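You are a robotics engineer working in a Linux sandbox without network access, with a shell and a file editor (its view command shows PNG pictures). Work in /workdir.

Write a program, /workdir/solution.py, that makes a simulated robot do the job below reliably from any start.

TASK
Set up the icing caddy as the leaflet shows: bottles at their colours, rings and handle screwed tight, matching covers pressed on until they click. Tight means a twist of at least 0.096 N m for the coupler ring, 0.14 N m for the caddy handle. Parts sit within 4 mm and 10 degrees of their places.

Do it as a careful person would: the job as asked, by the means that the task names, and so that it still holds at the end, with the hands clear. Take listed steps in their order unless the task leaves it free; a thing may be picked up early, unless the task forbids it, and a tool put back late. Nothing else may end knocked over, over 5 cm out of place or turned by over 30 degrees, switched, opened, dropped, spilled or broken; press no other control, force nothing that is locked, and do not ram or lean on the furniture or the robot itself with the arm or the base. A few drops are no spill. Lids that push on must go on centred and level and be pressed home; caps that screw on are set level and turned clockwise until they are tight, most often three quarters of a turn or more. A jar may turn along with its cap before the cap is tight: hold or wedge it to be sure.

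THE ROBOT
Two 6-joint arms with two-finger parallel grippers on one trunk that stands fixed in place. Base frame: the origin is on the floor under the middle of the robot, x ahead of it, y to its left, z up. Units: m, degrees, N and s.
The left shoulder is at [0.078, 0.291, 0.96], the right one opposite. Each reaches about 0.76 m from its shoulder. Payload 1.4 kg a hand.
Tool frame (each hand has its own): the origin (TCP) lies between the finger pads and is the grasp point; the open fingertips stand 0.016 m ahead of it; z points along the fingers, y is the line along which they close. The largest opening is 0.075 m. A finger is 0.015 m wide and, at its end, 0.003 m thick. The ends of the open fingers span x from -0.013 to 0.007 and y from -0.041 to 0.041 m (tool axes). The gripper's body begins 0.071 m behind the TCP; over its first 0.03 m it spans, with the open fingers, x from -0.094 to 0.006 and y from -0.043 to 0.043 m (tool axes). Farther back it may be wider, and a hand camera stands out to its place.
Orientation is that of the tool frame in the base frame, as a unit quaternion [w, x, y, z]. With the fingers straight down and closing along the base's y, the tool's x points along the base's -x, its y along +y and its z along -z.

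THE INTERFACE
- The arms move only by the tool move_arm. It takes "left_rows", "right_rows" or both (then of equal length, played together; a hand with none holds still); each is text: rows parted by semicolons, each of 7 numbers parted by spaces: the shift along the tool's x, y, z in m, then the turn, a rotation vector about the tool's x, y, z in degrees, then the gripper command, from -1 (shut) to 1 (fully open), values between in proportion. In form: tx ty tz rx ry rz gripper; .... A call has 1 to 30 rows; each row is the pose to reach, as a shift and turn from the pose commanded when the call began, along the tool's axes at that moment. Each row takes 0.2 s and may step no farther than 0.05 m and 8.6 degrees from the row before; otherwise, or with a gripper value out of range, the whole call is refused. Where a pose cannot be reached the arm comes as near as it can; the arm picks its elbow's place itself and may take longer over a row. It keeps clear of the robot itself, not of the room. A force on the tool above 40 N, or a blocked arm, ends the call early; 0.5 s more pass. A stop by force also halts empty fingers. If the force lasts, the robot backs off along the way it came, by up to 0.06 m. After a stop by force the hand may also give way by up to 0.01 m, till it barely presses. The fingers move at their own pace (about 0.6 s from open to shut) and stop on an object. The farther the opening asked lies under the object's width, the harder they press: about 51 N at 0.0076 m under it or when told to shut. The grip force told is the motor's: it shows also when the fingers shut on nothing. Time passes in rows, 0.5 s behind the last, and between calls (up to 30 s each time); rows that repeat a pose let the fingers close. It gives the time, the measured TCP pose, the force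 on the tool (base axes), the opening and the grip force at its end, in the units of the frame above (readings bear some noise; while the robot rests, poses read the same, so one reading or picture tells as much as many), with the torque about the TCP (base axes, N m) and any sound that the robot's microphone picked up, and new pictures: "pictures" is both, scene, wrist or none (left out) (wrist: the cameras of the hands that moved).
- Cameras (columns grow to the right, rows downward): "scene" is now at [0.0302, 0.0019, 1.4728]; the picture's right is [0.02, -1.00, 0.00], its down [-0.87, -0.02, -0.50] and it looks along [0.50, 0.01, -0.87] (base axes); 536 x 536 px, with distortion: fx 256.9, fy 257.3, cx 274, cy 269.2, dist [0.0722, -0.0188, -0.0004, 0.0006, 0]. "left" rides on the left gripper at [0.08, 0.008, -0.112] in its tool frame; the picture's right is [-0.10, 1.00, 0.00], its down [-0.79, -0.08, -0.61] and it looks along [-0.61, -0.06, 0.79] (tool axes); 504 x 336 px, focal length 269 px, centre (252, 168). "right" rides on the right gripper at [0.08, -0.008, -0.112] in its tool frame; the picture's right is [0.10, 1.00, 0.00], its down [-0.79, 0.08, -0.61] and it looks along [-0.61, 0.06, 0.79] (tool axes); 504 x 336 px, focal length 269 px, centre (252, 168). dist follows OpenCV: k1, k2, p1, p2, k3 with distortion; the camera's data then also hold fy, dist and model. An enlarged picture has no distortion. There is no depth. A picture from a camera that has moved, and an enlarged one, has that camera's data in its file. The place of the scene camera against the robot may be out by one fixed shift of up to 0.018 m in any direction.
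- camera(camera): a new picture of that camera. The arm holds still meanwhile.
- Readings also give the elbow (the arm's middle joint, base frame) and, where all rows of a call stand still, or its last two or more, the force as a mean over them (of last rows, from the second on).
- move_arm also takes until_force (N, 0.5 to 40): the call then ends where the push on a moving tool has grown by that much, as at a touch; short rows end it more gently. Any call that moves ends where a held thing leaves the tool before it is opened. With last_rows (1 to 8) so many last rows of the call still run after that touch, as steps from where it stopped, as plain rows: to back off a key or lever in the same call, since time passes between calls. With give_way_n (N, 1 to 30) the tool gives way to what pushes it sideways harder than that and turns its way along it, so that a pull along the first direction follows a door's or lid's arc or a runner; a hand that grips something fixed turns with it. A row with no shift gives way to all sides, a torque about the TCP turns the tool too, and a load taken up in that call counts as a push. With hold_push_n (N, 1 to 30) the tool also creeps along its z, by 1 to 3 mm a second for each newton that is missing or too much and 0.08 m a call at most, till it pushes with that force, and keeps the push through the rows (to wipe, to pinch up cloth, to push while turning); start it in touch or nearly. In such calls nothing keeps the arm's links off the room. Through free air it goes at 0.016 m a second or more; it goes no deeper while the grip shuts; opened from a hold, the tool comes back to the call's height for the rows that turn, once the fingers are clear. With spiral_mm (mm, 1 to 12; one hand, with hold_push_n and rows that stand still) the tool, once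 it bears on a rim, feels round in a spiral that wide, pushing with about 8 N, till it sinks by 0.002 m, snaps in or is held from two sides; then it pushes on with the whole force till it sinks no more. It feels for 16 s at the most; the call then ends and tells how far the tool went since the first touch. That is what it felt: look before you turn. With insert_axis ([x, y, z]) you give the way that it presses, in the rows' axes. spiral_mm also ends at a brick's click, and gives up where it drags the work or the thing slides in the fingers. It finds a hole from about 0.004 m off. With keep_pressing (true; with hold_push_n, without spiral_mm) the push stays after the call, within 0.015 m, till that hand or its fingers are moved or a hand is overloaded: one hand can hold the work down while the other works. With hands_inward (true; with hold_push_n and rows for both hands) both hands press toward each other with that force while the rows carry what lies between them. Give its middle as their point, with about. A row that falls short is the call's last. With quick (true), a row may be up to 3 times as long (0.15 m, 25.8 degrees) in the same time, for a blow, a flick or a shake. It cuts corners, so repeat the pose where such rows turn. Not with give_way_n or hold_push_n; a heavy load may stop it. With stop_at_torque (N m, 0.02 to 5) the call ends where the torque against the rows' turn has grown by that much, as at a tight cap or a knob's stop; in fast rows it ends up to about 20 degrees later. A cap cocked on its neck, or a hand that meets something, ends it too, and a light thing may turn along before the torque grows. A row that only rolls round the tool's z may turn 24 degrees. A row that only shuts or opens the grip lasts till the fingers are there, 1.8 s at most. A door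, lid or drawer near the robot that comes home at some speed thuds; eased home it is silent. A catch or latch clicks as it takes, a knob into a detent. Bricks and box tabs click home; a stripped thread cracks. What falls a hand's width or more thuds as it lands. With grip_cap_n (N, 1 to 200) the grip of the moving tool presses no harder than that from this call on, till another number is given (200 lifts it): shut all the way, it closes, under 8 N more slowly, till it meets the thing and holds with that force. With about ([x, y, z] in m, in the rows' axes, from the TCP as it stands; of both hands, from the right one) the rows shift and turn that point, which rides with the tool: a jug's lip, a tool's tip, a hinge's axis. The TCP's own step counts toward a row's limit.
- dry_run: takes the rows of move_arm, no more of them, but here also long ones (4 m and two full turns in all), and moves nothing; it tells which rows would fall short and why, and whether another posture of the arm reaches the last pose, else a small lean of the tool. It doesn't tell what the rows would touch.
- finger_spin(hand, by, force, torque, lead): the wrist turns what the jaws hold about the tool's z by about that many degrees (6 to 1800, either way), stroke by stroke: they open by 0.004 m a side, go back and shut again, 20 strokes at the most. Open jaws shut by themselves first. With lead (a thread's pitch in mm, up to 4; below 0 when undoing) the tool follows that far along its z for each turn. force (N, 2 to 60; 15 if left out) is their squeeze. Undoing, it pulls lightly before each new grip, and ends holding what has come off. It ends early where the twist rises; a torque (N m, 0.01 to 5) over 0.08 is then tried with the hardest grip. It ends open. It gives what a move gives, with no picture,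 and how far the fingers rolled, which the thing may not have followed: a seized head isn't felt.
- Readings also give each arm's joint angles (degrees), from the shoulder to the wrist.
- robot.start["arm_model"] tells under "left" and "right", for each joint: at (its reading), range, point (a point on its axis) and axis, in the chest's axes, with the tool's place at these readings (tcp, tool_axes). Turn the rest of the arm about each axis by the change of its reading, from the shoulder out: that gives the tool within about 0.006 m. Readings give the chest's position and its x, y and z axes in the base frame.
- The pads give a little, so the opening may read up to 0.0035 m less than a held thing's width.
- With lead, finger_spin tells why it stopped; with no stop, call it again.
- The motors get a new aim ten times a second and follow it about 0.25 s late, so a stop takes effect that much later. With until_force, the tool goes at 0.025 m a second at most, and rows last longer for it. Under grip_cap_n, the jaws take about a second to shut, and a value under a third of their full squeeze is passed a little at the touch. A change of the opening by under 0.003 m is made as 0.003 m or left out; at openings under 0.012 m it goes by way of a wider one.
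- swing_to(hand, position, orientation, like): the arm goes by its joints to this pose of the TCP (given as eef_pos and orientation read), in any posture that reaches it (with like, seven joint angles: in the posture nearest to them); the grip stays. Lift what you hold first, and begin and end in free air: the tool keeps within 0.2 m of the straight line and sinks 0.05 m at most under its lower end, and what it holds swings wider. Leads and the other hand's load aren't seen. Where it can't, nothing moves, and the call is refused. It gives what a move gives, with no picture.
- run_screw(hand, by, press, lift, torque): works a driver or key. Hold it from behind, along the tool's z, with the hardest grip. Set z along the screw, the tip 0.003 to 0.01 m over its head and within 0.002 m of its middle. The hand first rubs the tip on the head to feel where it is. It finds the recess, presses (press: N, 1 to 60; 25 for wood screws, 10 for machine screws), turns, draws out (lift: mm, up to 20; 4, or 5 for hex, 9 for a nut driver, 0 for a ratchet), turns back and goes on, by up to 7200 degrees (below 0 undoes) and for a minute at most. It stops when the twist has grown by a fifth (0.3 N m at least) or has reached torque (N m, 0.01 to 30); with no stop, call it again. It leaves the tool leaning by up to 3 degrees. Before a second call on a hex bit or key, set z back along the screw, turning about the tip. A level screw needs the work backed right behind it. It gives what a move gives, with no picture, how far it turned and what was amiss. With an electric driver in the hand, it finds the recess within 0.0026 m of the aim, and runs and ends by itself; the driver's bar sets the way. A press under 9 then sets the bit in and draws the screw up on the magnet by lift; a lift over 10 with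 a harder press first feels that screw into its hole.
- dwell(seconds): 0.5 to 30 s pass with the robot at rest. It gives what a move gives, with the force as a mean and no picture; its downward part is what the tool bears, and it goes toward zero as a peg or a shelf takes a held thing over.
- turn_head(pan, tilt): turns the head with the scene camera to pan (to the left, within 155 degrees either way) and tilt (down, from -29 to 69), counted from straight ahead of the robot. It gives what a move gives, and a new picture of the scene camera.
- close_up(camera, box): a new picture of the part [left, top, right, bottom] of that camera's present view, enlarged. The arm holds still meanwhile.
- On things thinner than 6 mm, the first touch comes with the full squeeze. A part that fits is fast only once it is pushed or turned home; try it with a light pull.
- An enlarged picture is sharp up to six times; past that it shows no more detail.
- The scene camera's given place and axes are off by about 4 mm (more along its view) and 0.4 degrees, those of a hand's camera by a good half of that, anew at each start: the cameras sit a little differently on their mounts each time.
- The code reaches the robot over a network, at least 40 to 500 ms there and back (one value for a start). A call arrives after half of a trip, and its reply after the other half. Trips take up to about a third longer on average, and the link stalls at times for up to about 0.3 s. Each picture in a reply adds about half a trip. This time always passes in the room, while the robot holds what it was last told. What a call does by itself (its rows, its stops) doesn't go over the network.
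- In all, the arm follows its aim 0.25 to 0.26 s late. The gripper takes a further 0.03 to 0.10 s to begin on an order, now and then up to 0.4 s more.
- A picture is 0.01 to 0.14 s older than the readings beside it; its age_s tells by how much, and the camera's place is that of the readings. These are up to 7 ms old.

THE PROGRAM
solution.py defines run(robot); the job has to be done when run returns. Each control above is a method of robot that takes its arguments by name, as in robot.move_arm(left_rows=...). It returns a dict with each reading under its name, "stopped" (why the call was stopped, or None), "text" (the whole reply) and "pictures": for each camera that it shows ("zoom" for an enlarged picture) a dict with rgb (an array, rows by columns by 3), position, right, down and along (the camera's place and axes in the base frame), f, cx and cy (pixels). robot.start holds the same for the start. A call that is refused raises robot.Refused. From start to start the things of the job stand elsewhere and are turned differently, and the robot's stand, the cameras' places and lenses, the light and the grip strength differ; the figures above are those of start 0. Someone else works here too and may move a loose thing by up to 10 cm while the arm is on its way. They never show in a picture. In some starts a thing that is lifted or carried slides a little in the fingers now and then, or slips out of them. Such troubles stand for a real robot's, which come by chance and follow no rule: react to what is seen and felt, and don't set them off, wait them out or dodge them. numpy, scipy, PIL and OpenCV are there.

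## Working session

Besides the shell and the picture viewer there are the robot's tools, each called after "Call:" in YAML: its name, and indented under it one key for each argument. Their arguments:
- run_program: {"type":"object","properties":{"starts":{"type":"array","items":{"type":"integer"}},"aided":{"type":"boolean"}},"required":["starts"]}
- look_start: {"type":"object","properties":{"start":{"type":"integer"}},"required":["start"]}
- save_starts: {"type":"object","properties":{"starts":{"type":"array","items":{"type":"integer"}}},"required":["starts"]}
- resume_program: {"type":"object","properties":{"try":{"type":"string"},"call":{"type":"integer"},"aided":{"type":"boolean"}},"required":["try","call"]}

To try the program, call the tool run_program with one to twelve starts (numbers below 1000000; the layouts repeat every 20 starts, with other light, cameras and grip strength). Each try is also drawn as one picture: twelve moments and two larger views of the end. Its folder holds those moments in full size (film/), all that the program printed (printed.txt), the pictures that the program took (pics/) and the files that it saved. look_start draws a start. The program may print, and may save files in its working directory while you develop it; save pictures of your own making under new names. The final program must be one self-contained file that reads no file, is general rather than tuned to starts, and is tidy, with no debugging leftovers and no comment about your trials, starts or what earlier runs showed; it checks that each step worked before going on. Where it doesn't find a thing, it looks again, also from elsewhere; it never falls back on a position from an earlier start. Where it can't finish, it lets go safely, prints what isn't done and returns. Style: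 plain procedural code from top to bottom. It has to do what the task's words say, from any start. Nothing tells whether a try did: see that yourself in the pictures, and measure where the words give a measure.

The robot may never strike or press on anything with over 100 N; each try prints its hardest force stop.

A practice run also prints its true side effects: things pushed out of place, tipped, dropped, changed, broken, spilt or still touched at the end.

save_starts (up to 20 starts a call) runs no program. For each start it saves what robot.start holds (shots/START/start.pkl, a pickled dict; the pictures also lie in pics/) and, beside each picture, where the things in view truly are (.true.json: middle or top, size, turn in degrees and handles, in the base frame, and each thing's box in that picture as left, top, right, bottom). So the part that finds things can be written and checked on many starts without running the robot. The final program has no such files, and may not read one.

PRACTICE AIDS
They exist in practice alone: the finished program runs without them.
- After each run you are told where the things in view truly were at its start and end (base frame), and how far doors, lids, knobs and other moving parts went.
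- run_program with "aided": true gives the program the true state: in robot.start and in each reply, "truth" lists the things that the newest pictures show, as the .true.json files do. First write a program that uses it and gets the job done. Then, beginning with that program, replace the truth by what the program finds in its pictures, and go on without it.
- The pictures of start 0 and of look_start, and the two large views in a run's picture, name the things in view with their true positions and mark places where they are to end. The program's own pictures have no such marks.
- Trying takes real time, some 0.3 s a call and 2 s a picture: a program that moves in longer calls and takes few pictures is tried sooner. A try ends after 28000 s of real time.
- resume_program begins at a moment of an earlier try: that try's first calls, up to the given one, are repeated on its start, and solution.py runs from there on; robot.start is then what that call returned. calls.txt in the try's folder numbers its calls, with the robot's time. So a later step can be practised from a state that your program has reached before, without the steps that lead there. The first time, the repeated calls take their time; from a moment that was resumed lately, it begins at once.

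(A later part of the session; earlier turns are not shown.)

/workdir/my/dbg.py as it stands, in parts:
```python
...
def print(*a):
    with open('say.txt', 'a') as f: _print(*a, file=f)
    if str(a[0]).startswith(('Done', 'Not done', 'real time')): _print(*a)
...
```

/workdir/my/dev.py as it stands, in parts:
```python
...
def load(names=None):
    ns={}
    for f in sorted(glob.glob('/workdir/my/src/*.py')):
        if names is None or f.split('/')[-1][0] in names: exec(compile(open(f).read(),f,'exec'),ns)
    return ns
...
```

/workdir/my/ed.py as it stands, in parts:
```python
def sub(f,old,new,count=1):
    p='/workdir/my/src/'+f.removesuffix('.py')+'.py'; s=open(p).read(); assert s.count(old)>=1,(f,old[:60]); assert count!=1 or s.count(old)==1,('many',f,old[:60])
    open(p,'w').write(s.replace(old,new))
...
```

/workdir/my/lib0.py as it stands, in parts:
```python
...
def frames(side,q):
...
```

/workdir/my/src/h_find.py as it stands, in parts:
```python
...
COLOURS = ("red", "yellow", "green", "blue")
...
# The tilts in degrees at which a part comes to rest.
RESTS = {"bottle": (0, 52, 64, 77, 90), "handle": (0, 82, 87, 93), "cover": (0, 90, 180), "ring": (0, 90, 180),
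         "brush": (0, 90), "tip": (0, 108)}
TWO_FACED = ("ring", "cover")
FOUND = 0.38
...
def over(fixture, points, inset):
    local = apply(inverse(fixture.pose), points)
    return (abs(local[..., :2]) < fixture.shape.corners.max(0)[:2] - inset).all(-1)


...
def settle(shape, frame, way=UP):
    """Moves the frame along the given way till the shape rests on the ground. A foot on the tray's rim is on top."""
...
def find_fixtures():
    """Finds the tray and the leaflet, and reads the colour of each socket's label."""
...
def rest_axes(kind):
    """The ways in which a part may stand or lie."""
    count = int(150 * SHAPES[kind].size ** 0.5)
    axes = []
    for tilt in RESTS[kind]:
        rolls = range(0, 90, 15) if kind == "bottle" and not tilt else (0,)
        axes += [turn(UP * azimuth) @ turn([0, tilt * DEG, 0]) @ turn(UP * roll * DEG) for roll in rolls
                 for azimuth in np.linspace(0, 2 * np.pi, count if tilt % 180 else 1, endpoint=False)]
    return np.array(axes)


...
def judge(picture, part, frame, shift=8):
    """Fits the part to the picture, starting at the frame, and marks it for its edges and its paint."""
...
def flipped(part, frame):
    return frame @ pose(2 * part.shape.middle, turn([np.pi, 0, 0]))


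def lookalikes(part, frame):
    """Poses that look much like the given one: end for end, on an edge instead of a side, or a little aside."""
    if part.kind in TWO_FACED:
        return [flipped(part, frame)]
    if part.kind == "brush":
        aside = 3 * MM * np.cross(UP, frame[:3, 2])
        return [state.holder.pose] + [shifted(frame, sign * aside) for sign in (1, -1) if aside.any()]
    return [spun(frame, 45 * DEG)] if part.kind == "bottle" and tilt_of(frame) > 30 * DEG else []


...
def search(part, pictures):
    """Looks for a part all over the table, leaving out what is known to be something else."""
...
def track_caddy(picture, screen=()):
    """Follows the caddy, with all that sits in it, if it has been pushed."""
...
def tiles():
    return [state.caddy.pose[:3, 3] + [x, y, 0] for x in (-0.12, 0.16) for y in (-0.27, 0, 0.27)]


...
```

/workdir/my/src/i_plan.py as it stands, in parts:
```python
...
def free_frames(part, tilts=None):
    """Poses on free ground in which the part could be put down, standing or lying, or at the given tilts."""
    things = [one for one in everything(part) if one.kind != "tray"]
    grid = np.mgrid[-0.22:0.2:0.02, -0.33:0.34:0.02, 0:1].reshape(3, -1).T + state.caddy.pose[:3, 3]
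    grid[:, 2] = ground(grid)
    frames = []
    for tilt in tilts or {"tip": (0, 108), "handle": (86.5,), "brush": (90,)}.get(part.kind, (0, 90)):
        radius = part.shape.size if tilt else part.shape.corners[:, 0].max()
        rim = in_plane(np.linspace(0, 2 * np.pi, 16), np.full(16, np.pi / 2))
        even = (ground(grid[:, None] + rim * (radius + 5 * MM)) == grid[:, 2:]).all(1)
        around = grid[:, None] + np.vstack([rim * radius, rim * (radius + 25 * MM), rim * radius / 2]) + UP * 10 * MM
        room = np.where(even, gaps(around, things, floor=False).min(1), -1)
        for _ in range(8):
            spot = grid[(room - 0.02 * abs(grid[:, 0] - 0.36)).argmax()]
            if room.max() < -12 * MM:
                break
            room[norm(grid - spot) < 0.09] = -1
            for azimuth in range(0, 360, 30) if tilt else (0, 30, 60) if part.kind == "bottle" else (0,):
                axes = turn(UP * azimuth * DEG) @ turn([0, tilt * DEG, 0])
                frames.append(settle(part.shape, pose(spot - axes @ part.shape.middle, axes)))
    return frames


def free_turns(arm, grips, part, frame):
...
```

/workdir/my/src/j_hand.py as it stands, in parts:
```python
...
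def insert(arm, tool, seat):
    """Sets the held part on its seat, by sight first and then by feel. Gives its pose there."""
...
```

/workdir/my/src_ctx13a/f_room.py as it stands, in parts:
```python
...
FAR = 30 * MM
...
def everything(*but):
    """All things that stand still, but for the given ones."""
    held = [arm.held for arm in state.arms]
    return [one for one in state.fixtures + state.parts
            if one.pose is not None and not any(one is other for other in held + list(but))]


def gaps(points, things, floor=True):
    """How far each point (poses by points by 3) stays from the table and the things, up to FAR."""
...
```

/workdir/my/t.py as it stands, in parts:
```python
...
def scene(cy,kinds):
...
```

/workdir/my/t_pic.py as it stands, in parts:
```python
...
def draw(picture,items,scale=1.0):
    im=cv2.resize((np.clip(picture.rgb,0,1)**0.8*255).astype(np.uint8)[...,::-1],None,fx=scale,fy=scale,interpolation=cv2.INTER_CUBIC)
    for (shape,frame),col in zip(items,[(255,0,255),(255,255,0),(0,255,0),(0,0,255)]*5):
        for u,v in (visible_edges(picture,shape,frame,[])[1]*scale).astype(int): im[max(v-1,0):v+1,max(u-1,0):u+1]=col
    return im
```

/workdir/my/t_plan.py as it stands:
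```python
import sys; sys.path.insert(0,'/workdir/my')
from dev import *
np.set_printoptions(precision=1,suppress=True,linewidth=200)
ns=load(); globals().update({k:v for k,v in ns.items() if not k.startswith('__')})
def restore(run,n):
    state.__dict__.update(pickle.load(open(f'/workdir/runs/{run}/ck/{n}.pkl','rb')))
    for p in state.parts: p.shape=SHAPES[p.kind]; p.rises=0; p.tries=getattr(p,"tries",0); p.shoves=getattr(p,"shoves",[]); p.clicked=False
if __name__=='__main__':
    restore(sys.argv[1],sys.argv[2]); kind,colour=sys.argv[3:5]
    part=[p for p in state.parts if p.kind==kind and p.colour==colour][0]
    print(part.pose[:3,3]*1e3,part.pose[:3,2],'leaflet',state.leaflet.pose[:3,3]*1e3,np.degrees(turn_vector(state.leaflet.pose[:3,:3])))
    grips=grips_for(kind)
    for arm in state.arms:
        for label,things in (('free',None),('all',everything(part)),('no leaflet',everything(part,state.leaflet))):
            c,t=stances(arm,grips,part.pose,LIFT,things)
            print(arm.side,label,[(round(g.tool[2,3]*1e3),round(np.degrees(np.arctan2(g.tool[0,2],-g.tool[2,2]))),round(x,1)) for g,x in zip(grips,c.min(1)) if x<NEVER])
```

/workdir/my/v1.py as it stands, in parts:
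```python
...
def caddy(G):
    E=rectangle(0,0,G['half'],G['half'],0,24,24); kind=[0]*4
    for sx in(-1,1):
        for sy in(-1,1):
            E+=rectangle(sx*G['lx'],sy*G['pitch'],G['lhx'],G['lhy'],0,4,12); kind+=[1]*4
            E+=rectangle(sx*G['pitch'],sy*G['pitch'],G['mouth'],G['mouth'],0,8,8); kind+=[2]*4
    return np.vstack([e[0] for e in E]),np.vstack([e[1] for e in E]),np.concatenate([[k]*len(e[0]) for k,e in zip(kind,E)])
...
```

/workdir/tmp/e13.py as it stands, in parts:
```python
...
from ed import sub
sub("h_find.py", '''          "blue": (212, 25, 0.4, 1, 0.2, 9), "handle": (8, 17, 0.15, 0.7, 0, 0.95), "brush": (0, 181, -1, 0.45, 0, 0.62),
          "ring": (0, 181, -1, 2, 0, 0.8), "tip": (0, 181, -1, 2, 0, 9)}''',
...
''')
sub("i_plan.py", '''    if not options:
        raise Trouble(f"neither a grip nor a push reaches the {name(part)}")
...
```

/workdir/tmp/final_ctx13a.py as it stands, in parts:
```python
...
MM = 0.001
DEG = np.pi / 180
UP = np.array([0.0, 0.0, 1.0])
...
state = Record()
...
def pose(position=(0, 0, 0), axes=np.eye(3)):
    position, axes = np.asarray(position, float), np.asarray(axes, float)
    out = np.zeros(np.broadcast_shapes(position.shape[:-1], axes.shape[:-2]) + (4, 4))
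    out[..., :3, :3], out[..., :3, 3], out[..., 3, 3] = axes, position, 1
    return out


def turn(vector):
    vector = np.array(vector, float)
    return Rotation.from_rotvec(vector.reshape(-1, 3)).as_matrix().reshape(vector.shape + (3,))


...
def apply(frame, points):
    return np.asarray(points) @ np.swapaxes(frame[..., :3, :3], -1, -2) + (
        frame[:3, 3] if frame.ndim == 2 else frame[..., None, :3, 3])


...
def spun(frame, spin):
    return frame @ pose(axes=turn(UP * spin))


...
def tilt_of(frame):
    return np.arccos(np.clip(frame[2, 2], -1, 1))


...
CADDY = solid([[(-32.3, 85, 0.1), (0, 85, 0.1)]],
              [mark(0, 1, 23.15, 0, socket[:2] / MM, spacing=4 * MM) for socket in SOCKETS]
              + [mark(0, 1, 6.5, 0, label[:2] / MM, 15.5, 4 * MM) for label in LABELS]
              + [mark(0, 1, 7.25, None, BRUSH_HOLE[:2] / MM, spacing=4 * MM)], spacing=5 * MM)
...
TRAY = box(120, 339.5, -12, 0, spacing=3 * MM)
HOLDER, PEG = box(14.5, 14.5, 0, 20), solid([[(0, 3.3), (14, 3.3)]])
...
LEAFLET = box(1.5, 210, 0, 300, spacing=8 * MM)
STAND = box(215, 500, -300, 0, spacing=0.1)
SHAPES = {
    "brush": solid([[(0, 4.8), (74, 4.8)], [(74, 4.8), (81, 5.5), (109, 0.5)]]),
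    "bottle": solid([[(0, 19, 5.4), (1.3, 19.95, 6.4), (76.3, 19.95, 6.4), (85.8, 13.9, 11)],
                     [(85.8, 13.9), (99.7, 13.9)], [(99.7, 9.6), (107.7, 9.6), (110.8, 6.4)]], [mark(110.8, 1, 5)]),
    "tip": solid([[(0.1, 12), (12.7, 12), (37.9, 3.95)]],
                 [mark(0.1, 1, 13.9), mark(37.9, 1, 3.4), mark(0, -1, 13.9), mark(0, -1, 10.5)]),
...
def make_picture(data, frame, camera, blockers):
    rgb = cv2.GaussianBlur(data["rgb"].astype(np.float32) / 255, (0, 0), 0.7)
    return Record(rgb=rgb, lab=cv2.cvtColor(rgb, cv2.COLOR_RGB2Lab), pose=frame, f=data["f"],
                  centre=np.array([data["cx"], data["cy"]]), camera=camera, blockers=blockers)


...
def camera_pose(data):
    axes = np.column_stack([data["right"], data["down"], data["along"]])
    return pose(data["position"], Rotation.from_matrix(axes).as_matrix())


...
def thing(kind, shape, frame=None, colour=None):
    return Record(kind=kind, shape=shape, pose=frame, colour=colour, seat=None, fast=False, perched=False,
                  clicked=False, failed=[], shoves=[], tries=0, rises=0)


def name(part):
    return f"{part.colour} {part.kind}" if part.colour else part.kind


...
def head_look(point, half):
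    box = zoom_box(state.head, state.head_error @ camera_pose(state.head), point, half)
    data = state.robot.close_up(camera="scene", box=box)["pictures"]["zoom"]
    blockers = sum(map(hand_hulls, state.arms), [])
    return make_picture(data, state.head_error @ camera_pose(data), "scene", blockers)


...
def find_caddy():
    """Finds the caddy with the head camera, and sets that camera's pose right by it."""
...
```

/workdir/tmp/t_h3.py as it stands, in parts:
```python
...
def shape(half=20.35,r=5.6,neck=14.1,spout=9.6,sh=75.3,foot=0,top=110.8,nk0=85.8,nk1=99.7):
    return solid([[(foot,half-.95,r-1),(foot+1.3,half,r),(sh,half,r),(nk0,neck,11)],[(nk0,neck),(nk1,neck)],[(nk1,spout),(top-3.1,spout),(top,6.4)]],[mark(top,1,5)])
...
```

```bash
cd /workdir && cat > my/t_rep.py <<'EOF'
# replays the head camera's pictures of a final-build run through the finder
import sys; sys.path.insert(0,'/workdir/my')
from t_pic import *
import json,glob
def files(run): return sorted(glob.glob(f'/workdir/runs/{run}/pics/*.json'),key=lambda p:int(os.path.basename(p).split('_')[0]))
def read(j):
    d=json.load(open(j)); d['rgb']=cv2.imread(j[:-5]+'.png')[...,::-1].copy(); d['n']=int(os.path.basename(j).split('_')[0]); return d
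def head_files(run): return [j for j in files(run) if j.endswith('zoom.json') and json.load(open(j))['position'][2]>1.4 and abs(json.load(open(j))['position'][0])<0.1]
class Replay:
    def __init__(s,run):
        s.zooms=head_files(run); s.scene=[j for j in files(run) if j.endswith('scene.json')][1:]
    def turn_head(s,**k): return dict(pictures=dict(scene=read(s.scene.pop(0))))
    def close_up(s,**k): return dict(pictures=dict(zoom=read(s.zooms.pop(0))))
def setup(run):
    state.robot,state.table=Replay(run),0.76
    state.parts,state.misses,state.white,state.arms=[],[],{},[]
    state.caddy,state.tray,state.leaflet=thing("caddy",CADDY),thing("tray",TRAY),thing("leaflet",LEAFLET)
    state.holder,state.peg=thing("holder",HOLDER),thing("peg",PEG)
    state.fixtures=[state.caddy,state.tray,state.leaflet,state.holder,state.peg,thing("stand",STAND,pose((-0.035,0,0.91)))]
    find_caddy(); find_fixtures()
    state.parts=[thing(kind,SHAPES[kind],colour=colour) for kind in ("bottle","cover") for colour in COLOURS]
    state.parts+=[thing(kind,SHAPES[kind]) for kind in ["handle","brush"]+["ring"]*4+["tip"]*4]
    track_caddy(head_look(state.caddy.pose[:3,3],0.15))
    return [head_look(t,0.2) for t in tiles()]
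def pic(j):
    v=read(j); return make_picture(v,state.head_error@camera_pose(v),'scene',[])
def first(run,show=True):
    pics=setup(run); marks=[]
    for p in state.parts:
        f=search(p,pics); marks.append(f.mark)
        if f.mark>FOUND: p.pose=f.pose
        if show: print(name(p),round(f.mark,2),f.mark and (apply(f.pose,p.shape.middle)*1e3,round(tilt_of(f.pose)/DEG)),flush=True)
    return pics,marks
if __name__=='__main__':
    run=sys.argv[1]; pics,marks=first(run)
    keep={k:v for k,v in state.__dict__.items() if k!='robot'}
    pickle.dump((keep,pics,marks),open(f'/workdir/tmp/first_{run}.pkl','wb'))
    print('caddy',state.caddy.pose[:3,3]*1e3)
EOF
time python3 my/t_rep.py 042_start410
```

```text
red bottle 0.71 (array([304.4, 109.5, 771.2]), 90)
yellow bottle 0.68 (array([537.3, 206.9, 818.3]), 0)
green bottle 0.71 (array([537.5, 126.6, 818.3]), 0)
blue bottle 0.67 (array([282.3, 230.2, 775.3]), 86)
red cover 0.78 (array([ 550.5, -259.1,  778.5]), 90)
yellow cover 0.8 (array([626.6, -80.5, 778.3]), 89)
green cover 0.78 (array([ 563. , -332.9,  782.9]), 0)
blue cover 0.75 (array([ 688.9, -179.7,  766.8]), 89)
handle 0.69 (array([380.7, 281.3, 769.5]), 92)
brush 0.67 (array([540.7, 278.6, 816.9]), 0)
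ring 0.6 (array([ 493.3, -213.3,  771.2]), 0)
ring 0.59 (array([ 493.2, -153.4,  771.2]), 0)
ring 0.58 (array([ 493.3, -273.3,  771.2]), 0)
ring 0.58 (array([ 493.3, -333.3,  771.2]), 0)
tip 0.62 (array([ 618.6, -289.6,  781.9]), 0)
tip 0.59 (array([ 323.5, -343.7,  769.9]), 0)
tip 0.58 (array([ 408.4, -219.7,  781.9]), 0)
tip 0.48 (array([ 402.7, -143.8,  781.9]), 0)
caddy [482.6 -23.2 795.2]
real	1m15.844s
user	1m12.597s
sys	0m1.828s
```

```bash
cd /workdir && sed -n 1,75p my/src/f_room.py && sed -n 1,68p my/src/b_shapes.py | grep -n "skin" ; cat > tmp/t13a.py <<'EOF'
import sys; sys.path.insert(0,'/workdir/my')
from t_rep import *
keep,pics,marks=pickle.load(open('/workdir/tmp/first_042_start410.pkl','rb')); state.__dict__.update(keep)
for p in state.parts: p.shape=SHAPES[p.kind]
print({k:(len(s.skin),round(s.size*1e3)) for k,s in SHAPES.items()},FAR)
part=state.parts[0]; things=[o for o in everything(part) if o.kind!='tray']
seen={}
for f in free_frames(part):
    m=apply(f,part.shape.middle); key=(round(m[0]*1e3),round(m[1]*1e3),round(tilt_of(f)/DEG))
    g=[gaps(apply(f,part.shape.skin)[None],[o],floor=False).min() for o in things]
    seen.setdefault(key,[]).append((round(min(g)*1e3),name(things[np.argmin(g)])))
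for k,v in seen.items(): print(k,min(v),max(v))
EOF
python3 tmp/t13a.py
```

```text
# ---------------------------------------------------------------- clearance and routes

PARKED = np.array([-20, -15, 75, 70, 90, 0]) * DEG
FINGER_SKIN = np.vstack([piece.skin for piece in FINGER])
PALM_SKIN = np.vstack([piece.skin for piece in PALM] + [CAMERA_SKIN])
FAR = 30 * MM


def thing(kind, shape, frame=None, colour=None):
    return Record(kind=kind, shape=shape, pose=frame, colour=colour, seat=None, fast=False, perched=False,
                  clicked=False, failed=[], shoves=[], tries=0, rises=0)


def name(part):
    return f"{part.colour} {part.kind}" if part.colour else part.kind


def everything(*but):
    """All things that stand still, but for the given ones."""
    held = [arm.held for arm in state.arms]
    return [one for one in state.fixtures + state.parts
            if one.pose is not None and not any(one is other for other in held + list(but))]


def gaps(points, things, floor=True):
    """How far each point (poses by points by 3) stays from the table and the things, up to FAR."""
    out = np.minimum(points[..., 2] - state.table, FAR) if floor else np.full(points.shape[:2], FAR)
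    low, high = points.min(1) - FAR, points.max(1) + FAR
    for one in things:
        corners = apply(one.pose, one.shape.corners)
        first, last = corners.min(0), corners.max(0)
        rows = np.flatnonzero(((low < last) & (high > first)).all(1))
        row, column = np.nonzero((abs(points[rows] - (first + last) / 2) < (last - first) / 2 + FAR).all(2))
        near = rows[row], column
        for planes in placed(one.shape.hulls, one.pose):
            out[near] = np.minimum(out[near], (points[near] @ planes[:, :3].T + planes[:, 3]).max(1))
    return out


def finger_frames(opening):
    return [pose((0, side * opening / 2, 0), np.diag([1, side, 1])) for side in (1, -1)]


def hand_skin(opening):
    return np.vstack([apply(frame, FINGER_SKIN) for frame in finger_frames(opening)] + [PALM_SKIN])


def hand_hulls(arm):
    tool = tool_of(arm)
    fingers = [placed([piece.planes for piece in FINGER], tool @ frame) for frame in finger_frames(arm.width)]
    return fingers[0] + fingers[1] + placed([piece.planes for piece in PALM[:2]], tool)


def hand_room(tools, opening, things, floor=True):
    """The hand's clearance at each tool pose; its far parts count as a little thicker than they are."""
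    skin = hand_skin(opening)
    return np.concatenate([(gaps(apply(tools[k:k + 200], skin), things, floor) - 0.02 * norm(skin)).min(1)
                           for k in range(0, len(tools), 200)] + [np.zeros(0)])


def wrist_skin(sign, joints):
    swing, bend = -sign * joints[:, 0], joints[:, 1:4].sum(1)
    ahead, out = in_plane(swing, bend), in_plane(swing, bend - np.pi / 2)
    middle = links(sign, joints)[2] + WRIST * ahead
    return apply(pose(middle, np.stack([ahead, np.cross(out, ahead), out], -1)), WRIST_SKIN)


def arm_room(arm, joints, things):
    """The clearance of the wrist from the things, and of the hand from the upper arm and the robot's body."""
    shoulder, elbow, end, tool = links(arm.sign, joints - arm.model[:6])
    hand = apply(tool, np.array([CAMERA_PLACE, [0, 0, 0], [-TOOL_OFFSET, 0, -TOOL_LENGTH]]))
    way = unit(elbow - shoulder)[:, None]
    share = np.clip(((hand - shoulder[:, None]) * way).sum(2, keepdims=True), -0.1, UPPER_ARM)
    from_arm = norm(hand - shoulder[:, None] - share * way)[:, :2].min(1) - 0.085
    x, y, z = np.concatenate([hand, end[:, None]], 1).T
55:    """A shape made of convex lofts: edges for the cameras, planes and skin points for clearance."""
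58:    skin = edges[np.unique(np.round(edges[:, :3] / (9 * MM)), axis=0, return_index=True)[1], :3]
61:    return Record(edges=edges, pieces=pieces, hulls=[hull_planes(piece) for piece in pieces], skin=skin,
{'brush': (57, 54), 'bottle': (121, 61), 'tip': (41, 23), 'ring': (48, 20), 'cover': (88, 25), 'handle': (184, 82)} 0.03
(363, 127, 0) (30, 'caddy') (30, 'caddy')
(323, -253, 0) (30, 'caddy') (30, 'caddy')
(323, -93, 0) (30, 'caddy') (30, 'caddy')
(323, 7, 0) (30, 'caddy') (30, 'caddy')
(263, -173, 0) (30, 'caddy') (30, 'caddy')
(263, 87, 0) (30, 'caddy') (30, 'caddy')
(663, 267, 0) (30, 'caddy') (30, 'caddy')
(603, -173, 0) (30, 'caddy') (30, 'caddy')
(283, -233, 90) (30, 'caddy') (30, 'caddy')
(283, -133, 90) (30, 'caddy') (30, 'caddy')
(283, -33, 90) (30, 'caddy') (30, 'caddy')
(283, 67, 90) (30, 'caddy') (30, 'caddy')
(323, -353, 90) (0, 'tip') (4, 'tip')
(463, -33, 90) (0, 'caddy') (0, 'caddy')
(303, 227, 90) (-18, 'blue bottle') (-7, 'blue bottle')
(543, -213, 90) (-14, 'red cover') (-1, 'ring')
```

```bash
cd /workdir && cp -r my/src my/src_ctx13b && cat > tmp/e14.py <<'EOF'
import sys; sys.path.insert(0, "my")
from ed import sub
sub("i_plan.py", '''        around = grid[:, None] + np.vstack([rim * radius, rim * (radius + 25 * MM), rim * radius / 2]) + UP * 10 * MM
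        room = np.where(even, gaps(around, things, floor=False).min(1), -1)
''', '''        disc = np.vstack([rim * span for span in (0.2 * radius, 0.6 * radius, radius, radius + 25 * MM)])
        room = gaps(grid[:, None] + disc + UP * 10 * MM, things, floor=False).min(1)
        room[~even | over(state.caddy, grid, 0)] = -1
''')
sub("i_plan.py", '''                frames.append(settle(part.shape, pose(spot - axes @ part.shape.middle, axes)))
    return frames
''', '''                frames.append(settle(part.shape, pose(spot - axes @ part.shape.middle, axes)))
    body = np.vstack([part.shape.skin, part.shape.skin * UP])
    return [frame for frame in frames if gaps(apply(frame, body)[None], things, floor=False).min() > 10 * MM]
''')
EOF
python3 tmp/e14.py && python3 tmp/t13a.py && cat my/t_seq.py && ls -d runs/*/ck | tr '\n' ' '
```

```text
{'brush': (57, 54), 'bottle': (121, 61), 'tip': (41, 23), 'ring': (48, 20), 'cover': (88, 25), 'handle': (184, 82)} 0.03
(363, 127, 0) (30, 'caddy') (30, 'caddy')
(323, -253, 0) (30, 'caddy') (30, 'caddy')
(323, -93, 0) (30, 'caddy') (30, 'caddy')
(323, 7, 0) (30, 'caddy') (30, 'caddy')
(263, -173, 0) (30, 'caddy') (30, 'caddy')
(263, 87, 0) (30, 'caddy') (30, 'caddy')
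(663, 267, 0) (30, 'caddy') (30, 'caddy')
(603, -173, 0) (30, 'caddy') (30, 'caddy')
(283, -233, 90) (30, 'caddy') (30, 'caddy')
(283, -133, 90) (30, 'caddy') (30, 'caddy')
(283, -33, 90) (30, 'caddy') (30, 'caddy')
(283, 67, 90) (30, 'caddy') (30, 'caddy')
(463, 187, 90) (12, 'handle') (21, 'yellow bottle')
(263, 307, 90) (15, 'blue bottle') (27, 'stand')
# plans the whole job offline from a first checkpoint, with ideal execution
import sys; sys.path.insert(0,'/workdir/my')
from t_plan import *
import os
log=[]; ns['say']=lambda *a: log.append(a)
for run in sys.argv[1:]:
    restore(run,min(int(f[:-4]) for f in os.listdir(f'/workdir/runs/{run}/ck'))); out=[]; t=time.time()
    todo=steps()
    for kind,colour in todo:
        legs=[]
        try:
            for _ in range(5):
                part=min((p for p in state.parts if p.kind==kind and p.colour in (None,colour) and not p.seat and p.pose is not None),key=lambda p:(tilt_of(p.pose)>.3,p.pose[0,3]))
                seat=seat_for(kind,colour); leg=plan(part,seat)
                if leg is None:
                    pickle.dump(({k:v for k,v in state.__dict__.items()},part,seat),open(f'/workdir/tmp/fail_{run[9:]}_{kind}_{colour}.pkl','wb'))
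                    arm,st,tool,push=best_shove(part); legs.append(f'SHOVE{(push*1e3).round()}'); part.shoves.append(unit(push)); part.pose=settle(part.shape,pushed(part,push*[.6,.6,0])); continue
                a=log[-1]; legs.append(f'{a[2][0]}{a[3]}'+(f'({a[4]:.0f})' if a[4]>7 else ''))
                arm=leg.arm; arm.width=leg.grip.width+.012; arm.motors=PARKED-arm.model[:6]
                route(arm,joints_for(arm,backed(leg.pick,leg.grip.back))[0])
                arm.motors=joints_for(arm,shifted(leg.pick,UP*LIFT))[0]-arm.model[:6]; arm.held=part; arm.grip=inverse(leg.pick)@part.pose; arm.width=leg.grip.width
                try: route(arm,joints_for(arm,shifted(leg.put,UP*(seat.lift if leg.last else LIFT)))[0])
                finally: arm.held=None
                part.pose=leg.frame
                if leg.last: break
            book(part,seat)
            if seat.thread:
                arm,grip,a,b=best_stroke(part); legs.append(f's{np.degrees(a-b):.0f}'); part.pose=shifted(part.pose,-UP*seat.thread.length)
        except (Trouble,ValueError) as e:
            legs.append('FAIL '+str(e)); pickle.dump(({k:v for k,v in state.__dict__.items()},part,seat),open(f'/workdir/tmp/fail_{run[9:]}_{kind}_{colour}.pkl','wb')); book(part,seat)
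        out.append(kind[:2]+':'+','.join(legs))
    print(run,round(time.time()-t),*out,flush=True)
runs/013_start19/ck runs/013_start7/ck runs/016_start7/ck runs/018_start7/ck runs/020_start7/ck runs/022_start7/ck runs/023_start7/ck runs/024_start7/ck runs/025_start7/ck runs/026_start1/ck runs/026_start10/ck runs/027_start0/ck runs/027_start10/ck runs/027_start12/ck runs/027_start14/ck runs/027_start18/ck runs/027_start2/ck runs/027_start3/ck runs/027_start6/ck runs/027_start7/ck runs/027_start8/ck runs/027_start9/ck runs/030_start1/ck runs/030_start11/ck runs/030_start13/ck runs/030_start16/ck runs/030_start17/ck runs/030_start19/ck runs/030_start26/ck runs/030_start27/ck runs/030_start29/ck runs/030_start34/ck runs/030_start4/ck runs/030_start5/ck runs/031_start1/ck runs/031_start16/ck runs/031_start17/ck runs/031_start22/ck runs/031_start23/ck runs/031_start28/ck runs/031_start32/ck runs/031_start34/ck runs/031_start35/ck runs/031_start38/ck runs/031_start4/ck runs/031_start5/ck runs/032_start35/ck runs/033_start40/ck runs/033_start43/ck runs/033_start46/ck runs/033_start47/ck runs/033_start49/ck runs/033_start50/ck runs/033_start51/ck runs/033_start53/ck runs/033_start55/ck runs/033_start57/ck runs/033_start58/ck runs/033_start59/ck runs/035_start115/ck runs/035_start135/ck runs/035_start155/ck runs/035_start175/ck runs/035_start75/ck runs/035_start95/ck runs/036_start195/ck runs/036_start215/ck runs/036_start235/ck runs/036_start255/ck runs/037_start275/ck runs/037_start295/ck runs/037_start315/ck runs/037_start335/ck runs/038_start355/ck runs/038_start61/ck runs/038_start62/ck runs/038_start63/ck runs/038_start64/ck runs/038_start65/ck runs/038_start68/ck runs/038_start69/ck runs/038_start72/ck runs/038_start74/ck runs/038_start76/ck runs/038_start77/ck runs/039_start112/ck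 runs/039_start114/ck runs/039_start72/ck runs/039_start74/ck runs/039_start92/ck runs/039_start94/ck 
```

```bash
cd /workdir && cat > my/sheet.py <<'EOF'
# sheet.py RUN A B [cols] : the program's pictures A..B of a run on one sheet
import sys,glob,os,json,cv2,numpy as np
run,a,b=sys.argv[1],int(sys.argv[2]),int(sys.argv[3]); cols=int(sys.argv[4]) if len(sys.argv)>4 else 8
skip=len(sys.argv)>5
T=[]
for j in sorted(glob.glob(f'/workdir/runs/{run}/pics/*.json'),key=lambda p:int(os.path.basename(p).split('_')[0])):
    n=int(os.path.basename(j).split('_')[0])
    if not a<=n<=b: continue
    d=json.load(open(j)); head=d['position'][2]>1.4
    if skip and head and d['f']<1100: continue
    im=cv2.imread(j[:-5]+'.png'); s=1600//cols; h=s*3//4
    k=min(s/im.shape[1],h/im.shape[0]); im=cv2.resize(im,None,fx=k,fy=k,interpolation=cv2.INTER_AREA)
    t=np.zeros((h,s,3),np.uint8); t[:im.shape[0],:im.shape[1]]=im[:h,:s]
    cv2.putText(t,f"{n}{'H' if head else ''}",(2,14),0,0.5,(0,255,255),2); T.append(t)
print(len(T))
while len(T)%cols: T.append(T[0]*0)
cv2.imwrite('/workdir/tmp/sheet.png',np.vstack([np.hstack(T[i:i+cols]) for i in range(0,len(T),cols)]))
EOF
python3 my/sheet.py 041_start400 165 420 10 skip; awk '$2>450 && $2<1450 && $4!="move_arm" && $4!="close_up"' runs/041_start400/calls.txt | wc -l
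```

```text
74
0
```

View /workdir/tmp/sheet.png

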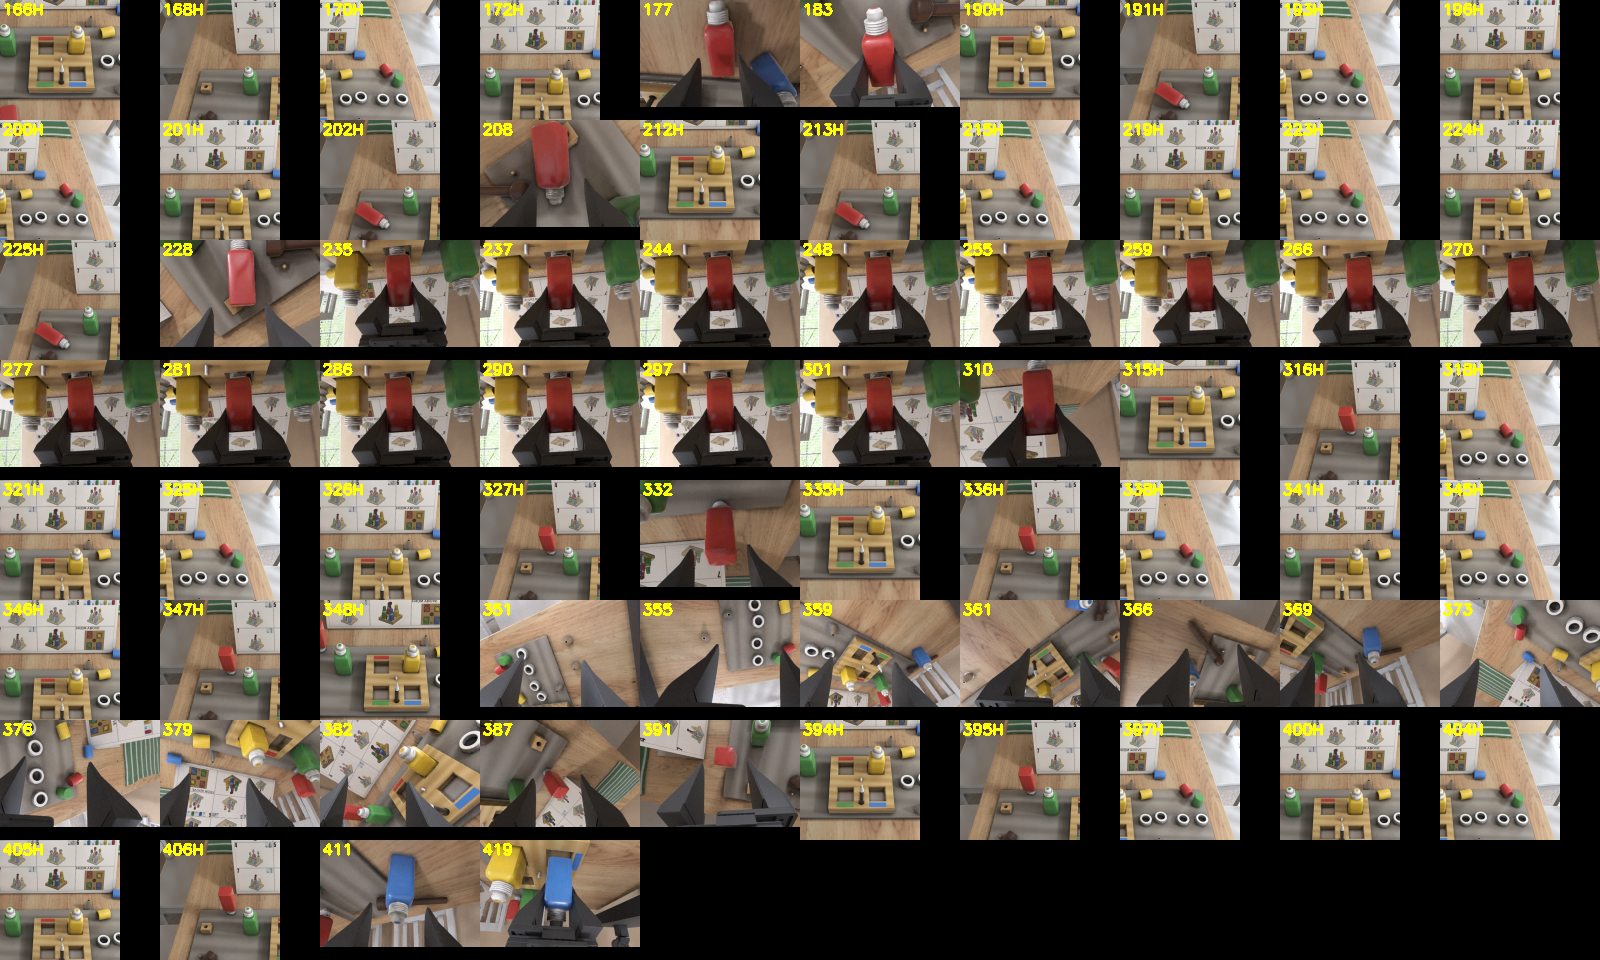

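```bash
cd /workdir && cat my/src/c_kit.py | sed -n 1,40p && (python3 my/t_rep.py 041_start400 | head -4) && cat > tmp/t13b.py <<'EOF'
import sys; sys.path.insert(0,'/workdir/my')
from t_rep import *
run='041_start400'
keep,pics,marks=pickle.load(open(f'/workdir/tmp/first_{run}.pkl','rb')); state.__dict__.update(keep)
for p in state.parts: p.shape=SHAPES[p.kind]
part=state.parts[0]; part.pose=None; state.parts[1].pose=None
[p for p in state.parts if p.kind=='brush'][0].pose=None
H={int(os.path.basename(j).split('_')[0]):j for j in head_files(run)}
ims=[]
for n in (191,202,213,225,316,327):
    P=pic(H[n]); f=search(part,[P])
    if not f.mark: print(n,'none'); continue
    out=[]
    for z in (36,40,44,48):
        g=judge(P,part,f.pose@pose(UP*2*z*MM,turn([np.pi,0,0]))); out.append((round(g.mark,2),round(g.support,2)))
    print(n,round(f.mark,2),round(f.support,2),apply(f.pose,part.shape.middle)*1e3,f.pose[:3,2],round(tilt_of(f.pose)/DEG),out)
    ims.append(draw(P,[(part.shape,f.pose)],1)[130:430,100:400])
cv2.imwrite('/workdir/tmp/m.png',np.hstack(ims))
EOF
python3 tmp/t13b.py
```

```text
# ---------------------------------------------------------------- the kit and the gripper (sizes in mm)

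SOCKETS = np.array([[42, 42, 0], [42, -42, 0], [-42, 42, 0], [-42, -42, 0]]) * MM
LABELS = SOCKETS * [75 / 42, 1, 0]
BRUSH_HOLE = np.array([-68, 0, 0]) * MM
CADDY_HEIGHT, TRAY_HEIGHT = 32.3 * MM, 12 * MM

CADDY = solid([[(-32.3, 85, 0.1), (0, 85, 0.1)]],
              [mark(0, 1, 23.15, 0, socket[:2] / MM, spacing=4 * MM) for socket in SOCKETS]
              + [mark(0, 1, 6.5, 0, label[:2] / MM, 15.5, 4 * MM) for label in LABELS]
              + [mark(0, 1, 7.25, None, BRUSH_HOLE[:2] / MM, spacing=4 * MM)], spacing=5 * MM)
CADDY.edges = CADDY.edges[CADDY.edges[:, 2] > -0.1 * MM]
TRAY = box(120, 339.5, -12, 0, spacing=3 * MM)
HOLDER, PEG = box(14.5, 14.5, 0, 20), solid([[(0, 3.3), (14, 3.3)]])
HOLDER_PLACE, PEG_PLACE = np.array([[30, 300, 0], [-75, 300, 0]]) * MM
LEAFLET = box(1.5, 210, 0, 300, spacing=8 * MM)
STAND = box(215, 500, -300, 0, spacing=0.1)

SHAPES = {
    "brush": solid([[(0, 4.8), (74, 4.8)], [(74, 4.8), (81, 5.5), (109, 0.5)]]),
    "bottle": solid([[(0, 19, 5.4), (1.3, 19.95, 6.4), (76.3, 19.95, 6.4), (85.8, 13.9, 11)],
                     [(85.8, 13.9), (99.7, 13.9)], [(99.7, 9.6), (107.7, 9.6), (110.8, 6.4)]], [mark(110.8, 1, 5)]),
    "tip": solid([[(0.1, 12), (12.7, 12), (37.9, 3.95)]],
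                 [mark(0.1, 1, 13.9), mark(37.9, 1, 3.4), mark(0, -1, 13.9), mark(0, -1, 10.5)]),
    "ring": solid([[(0, 18.8), (15.4, 18.8), (16.5, 17.8)]],
                  [mark(16.5, 1, 17.8), mark(16.5, 1, 12.35), mark(0, -1, 15)]),
    "cover": solid([[(0, 15.5), (37, 15.5), (40, 13.5)]], [mark(40, 1, 13.5), mark(0, -1, 13.5)]),
    "handle": solid([[(0, 7.45), (134.4, 7.45)],
                     [(134.4, 7.45), (142.7, 15.25), (158, 15.25), (160.4, 14.3), (162, 11.7)]]),
}
STEM = solid([[(0, 7.45), (25, 7.45)], [(25, 7.45), (90, 7.45)]])
STEM.edges = STEM.edges[(STEM.edges[:, 2] < 0.1 * MM) | (STEM.edges[:, 5] != 0)]


def block(rows, spacing):
    """A convex piece of the gripper from rows (z, x from, x to, y from, y to): its planes and its skin."""
    rows = np.array(rows, float)
    counts = np.ceil([np.ptp(rows[:, 1:3]), np.ptp(rows[:, 3:]), np.ptp(rows[:, 0])] / np.float64(spacing))
    share = np.stack(np.meshgrid(*(np.linspace(0, 1, int(count) + 1) for count in counts)), -1).reshape(-1, 3)
    share = share[(share % 1 == 0).any(1)]
red bottle 0.71 (array([294.3, 106.5, 789.2]), 90)
yellow bottle 0.67 (array([535.6, 211.3, 836.4]), 0)
green bottle 0.69 (array([535.4, 131.2, 836.4]), 0)
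blue bottle 0.7 (array([340.2, 195.1, 824.4]), 0)Traceback (most recent call last):
  File "/workdir/my/t_rep.py", line 35, in <module>
    run=sys.argv[1]; pics,marks=first(run)
                                ~~~~~^^^^^
  File "/workdir/my/t_rep.py", line 32, in first
    if show: print(name(p),round(f.mark,2),f.mark and (apply(f.pose,p.shape.middle)*1e3,round(tilt_of(f.pose)/DEG)),flush=True)
             ~~~~~^^^^^^^^^^^^^^^^^^^^^^^^^^^^^^^^^^^^^^^^^^^^^^^^^^^^^^^^^^^^^^^^^^^^^^^^^^^^^^^^^^^^^^^^^^^^^^^^^^^^^^^^^^^^^
BrokenPipeError: [Errno 32] Broken pipe
Exception ignored on flushing sys.stdout:
BrokenPipeError: [Errno 32] Broken pipe
Traceback (most recent call last):
  File "/workdir/tmp/t13b.py", line 4, in <module>
    keep,pics,marks=pickle.load(open(f'/workdir/tmp/first_{run}.pkl','rb')); state.__dict__.update(keep)
                                ~~~~^^^^^^^^^^^^^^^^^^^^^^^^^^^^^^^^^^^^^^
FileNotFoundError: [Errno 2] No such file or directory: '/workdir/tmp/first_041_start400.pkl'
```

View /workdir/tmp/m.png

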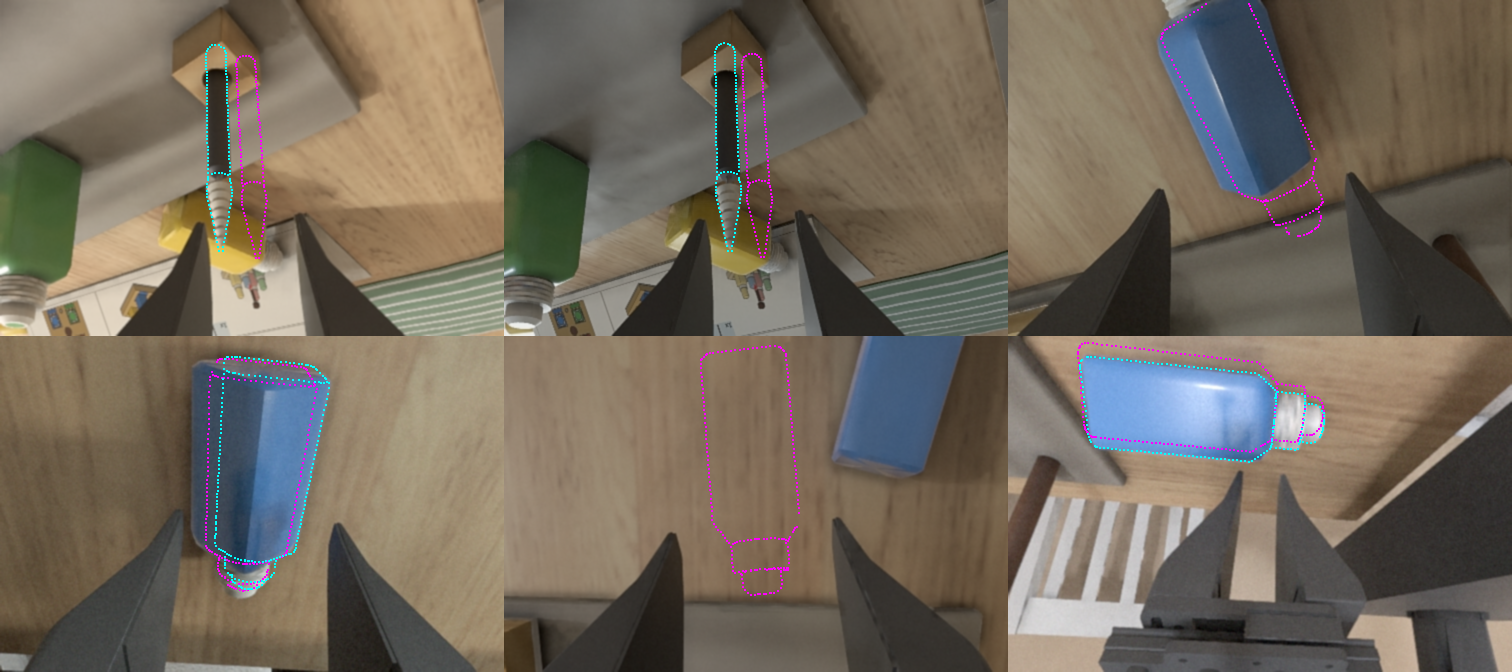

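```bash
cd /workdir && python3 my/t_rep.py 041_start400 > tmp/o.txt; python3 tmp/t13b.py
```

```text
191 0.53 0.53 [489.9 244.6 807.2] [-0.5 -0.8 -0.2] 101 [(np.float64(0.39), np.float64(0.39)), (np.float64(0.43), np.float64(0.44)), (np.float64(0.38), np.float64(0.4)), (np.float64(0.36), np.float64(0.39))]
202 0.53 0.53 [489.9 244.5 807. ] [-0.5 -0.8 -0.2] 100 [(np.float64(0.41), np.float64(0.41)), (np.float64(0.42), np.float64(0.43)), (np.float64(0.38), np.float64(0.4)), (np.float64(0.37), np.float64(0.41))]
213 0.53 0.53 [489.9 244.7 807.2] [-0.5 -0.8 -0.2] 101 [(np.float64(0.4), np.float64(0.4)), (np.float64(0.39), np.float64(0.39)), (np.float64(0.38), np.float64(0.4)), (np.float64(0.36), np.float64(0.4))]
225 0.58 0.58 [489.9 245.  807.7] [-0.5 -0.8 -0.2] 102 [(np.float64(0.4), np.float64(0.4)), (np.float64(0.42), np.float64(0.42)), (np.float64(0.37), np.float64(0.39)), (np.float64(0.35), np.float64(0.39))]
316 0.31 0.31 [646.9 224.3 827.3] [0.8 0.3 0.4] 64 [(np.float64(0.21), np.float64(0.24)), (np.float64(0.34), np.float64(0.34)), (np.float64(0.28), np.float64(0.28)), (np.float64(0.28), np.float64(0.29))]
327 0.3 0.32 [646.2 223.8 824.4] [ 0. -0.  1.] 0 [(np.float64(0.33), np.float64(0.38)), (np.float64(0.41), np.float64(0.41)), (np.float64(0.4), np.float64(0.4)), (np.float64(0.38), np.float64(0.4))]
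```

View /workdir/tmp/m.png

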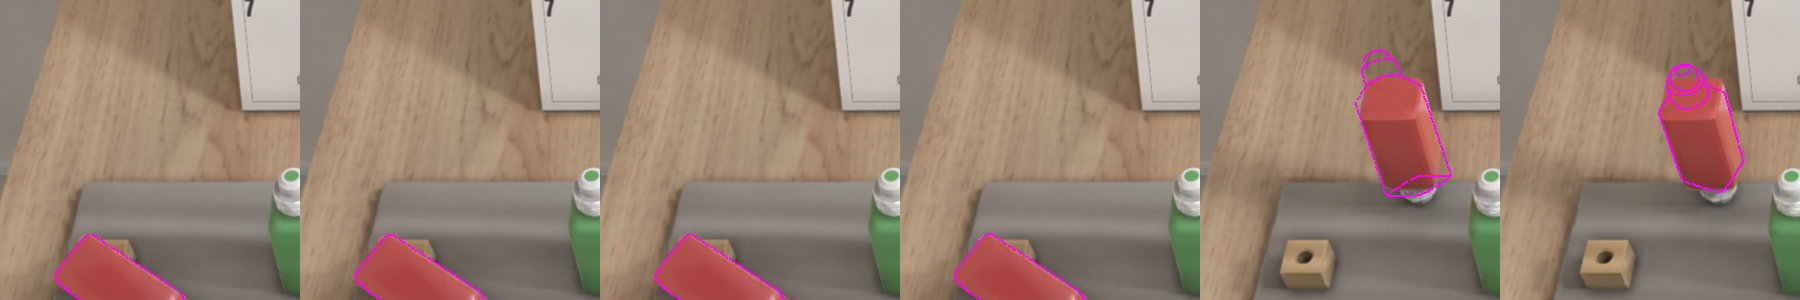

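```bash
cd /workdir && cat > tmp/e15.py <<'EOF'
import sys; sys.path.insert(0, "my")
from ed import sub, func
sub("h_find.py", '''"bottle": (0, 52, 64, 77, 90), "handle": (0, 82, 87, 93), "cover": (0, 90, 180), "ring": (0, 90, 180),
         "brush": (0, 90), "tip": (0, 108)}''', '''"bottle": (0, 52, 64, 77, 90, 180), "handle": (0, 82, 87, 93), "cover": (0, 90, 180), "ring": (0, 90, 180),
         "brush": (0, 90), "tip": (0, 108)}''')
sub("h_find.py", '''if kind == "bottle" and not tilt else (0,)''', '''if kind == "bottle" and tilt % 180 == 0 else (0,)''')
sub("h_find.py", '''    return frame @ pose(2 * part.shape.middle, turn([np.pi, 0, 0]))''',
'''    """The pose with the part's main body end for end."""
    return frame @ pose(UP * part.shape.pieces[0][:, 2].max(), turn([np.pi, 0, 0]))''')
sub("h_find.py", '''    return [spun(frame, 45 * DEG)] if part.kind == "bottle" and tilt_of(frame) > 30 * DEG else []''',
'''    return [spun(frame, 45 * DEG), flipped(part, frame)] if part.kind == "bottle" and tilt_of(frame) > 30 * DEG else []''')
EOF
python3 tmp/e15.py; grep -n "flipped(\|TWO_FACED" my/src/*.py; sed -n 52,64p my/src/b_shapes.py; python3 tmp/t13b.py | cut -c1-70; for r in runs/041_* runs/042_*; do echo $r $(stat -c %y $r/pics/000_scene.png | cut -c12-19) $(stat -c %y $r/printed.txt | cut -c12-19) $(stat -c %y $r/film.png | cut -c12-19); done
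```

```text
my/src/h_find.py:11:TWO_FACED = ("ring", "cover")
my/src/h_find.py:137:def flipped(part, frame):
my/src/h_find.py:144:    if part.kind in TWO_FACED:
my/src/h_find.py:145:        return [flipped(part, frame)]
my/src/h_find.py:149:    return [spun(frame, 45 * DEG), flipped(part, frame)] if part.kind == "bottle" and tilt_of(frame) > 30 * DEG else []
my/src/j_hand.py:177:        starts = [expected] + [flipped(part, expected)] * (part.kind in TWO_FACED)


def solid(lofts, marks=(), stretch=0, spacing=2 * MM):
    """A shape made of convex lofts: edges for the cameras, planes and skin points for clearance."""
    edges = np.vstack([loft_edges(rows, stretch, spacing) for rows in lofts] + list(marks))
    pieces = [sections(rows, 12, stretch).reshape(-1, 3) for rows in lofts]
    skin = edges[np.unique(np.round(edges[:, :3] / (9 * MM)), axis=0, return_index=True)[1], :3]
    low, high = edges[:, 2].min(), edges[:, 2].max()
    middle = np.array([0, 0, (low + high) / 2])
    return Record(edges=edges, pieces=pieces, hulls=[hull_planes(piece) for piece in pieces], skin=skin,
                  corners=np.vstack(pieces), height=high, middle=middle, size=norm(edges[:, :3] - middle).max())


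191 0.53 0.53 [489.9 244.6 807.2] [-0.5 -0.8 -0.2] 101 [(np.float64(0.
202 0.53 0.53 [490.  247.9 812.2] [-0.4 -0.8 -0.4] 115 [(np.float64(0.
213 0.53 0.53 [489.9 244.7 807.2] [-0.5 -0.8 -0.2] 101 [(np.float64(0.
225 0.58 0.58 [489.9 245.  807.7] [-0.5 -0.8 -0.2] 102 [(np.float64(0.
316 0.62 0.62 [608.9 209.5 836.3] [ 0. -0. -1.] 180 [(np.float64(0.47)
327 0.62 0.62 [608.9 209.5 836.3] [ 0. -0. -1.] 180 [(np.float64(0.47)
runs/041_start400 00:00:00 23:29:28 00:00:00
runs/041_start401 00:00:00 23:18:26 00:00:00
runs/042_start402 00:00:00 01:47:47 00:00:00
runs/042_start403 00:00:00 01:46:48 00:00:00
runs/042_start404 00:00:00 01:52:09 00:00:00
runs/042_start405 00:00:00 01:40:55 00:00:00
runs/042_start406 00:00:00 01:49:32 00:00:00
runs/042_start407 00:00:00 01:51:13 00:00:00
runs/042_start408 00:00:00 01:38:42 00:00:00
runs/042_start409 00:00:00 01:41:04 00:00:00
runs/042_start410 00:00:00 01:35:22 00:00:00
runs/042_start411 00:00:00 01:48:17 00:00:00
```

```bash
cd /workdir && python3 my/sheet.py 042_start410 170 340 10 skip
```

```text
46
```

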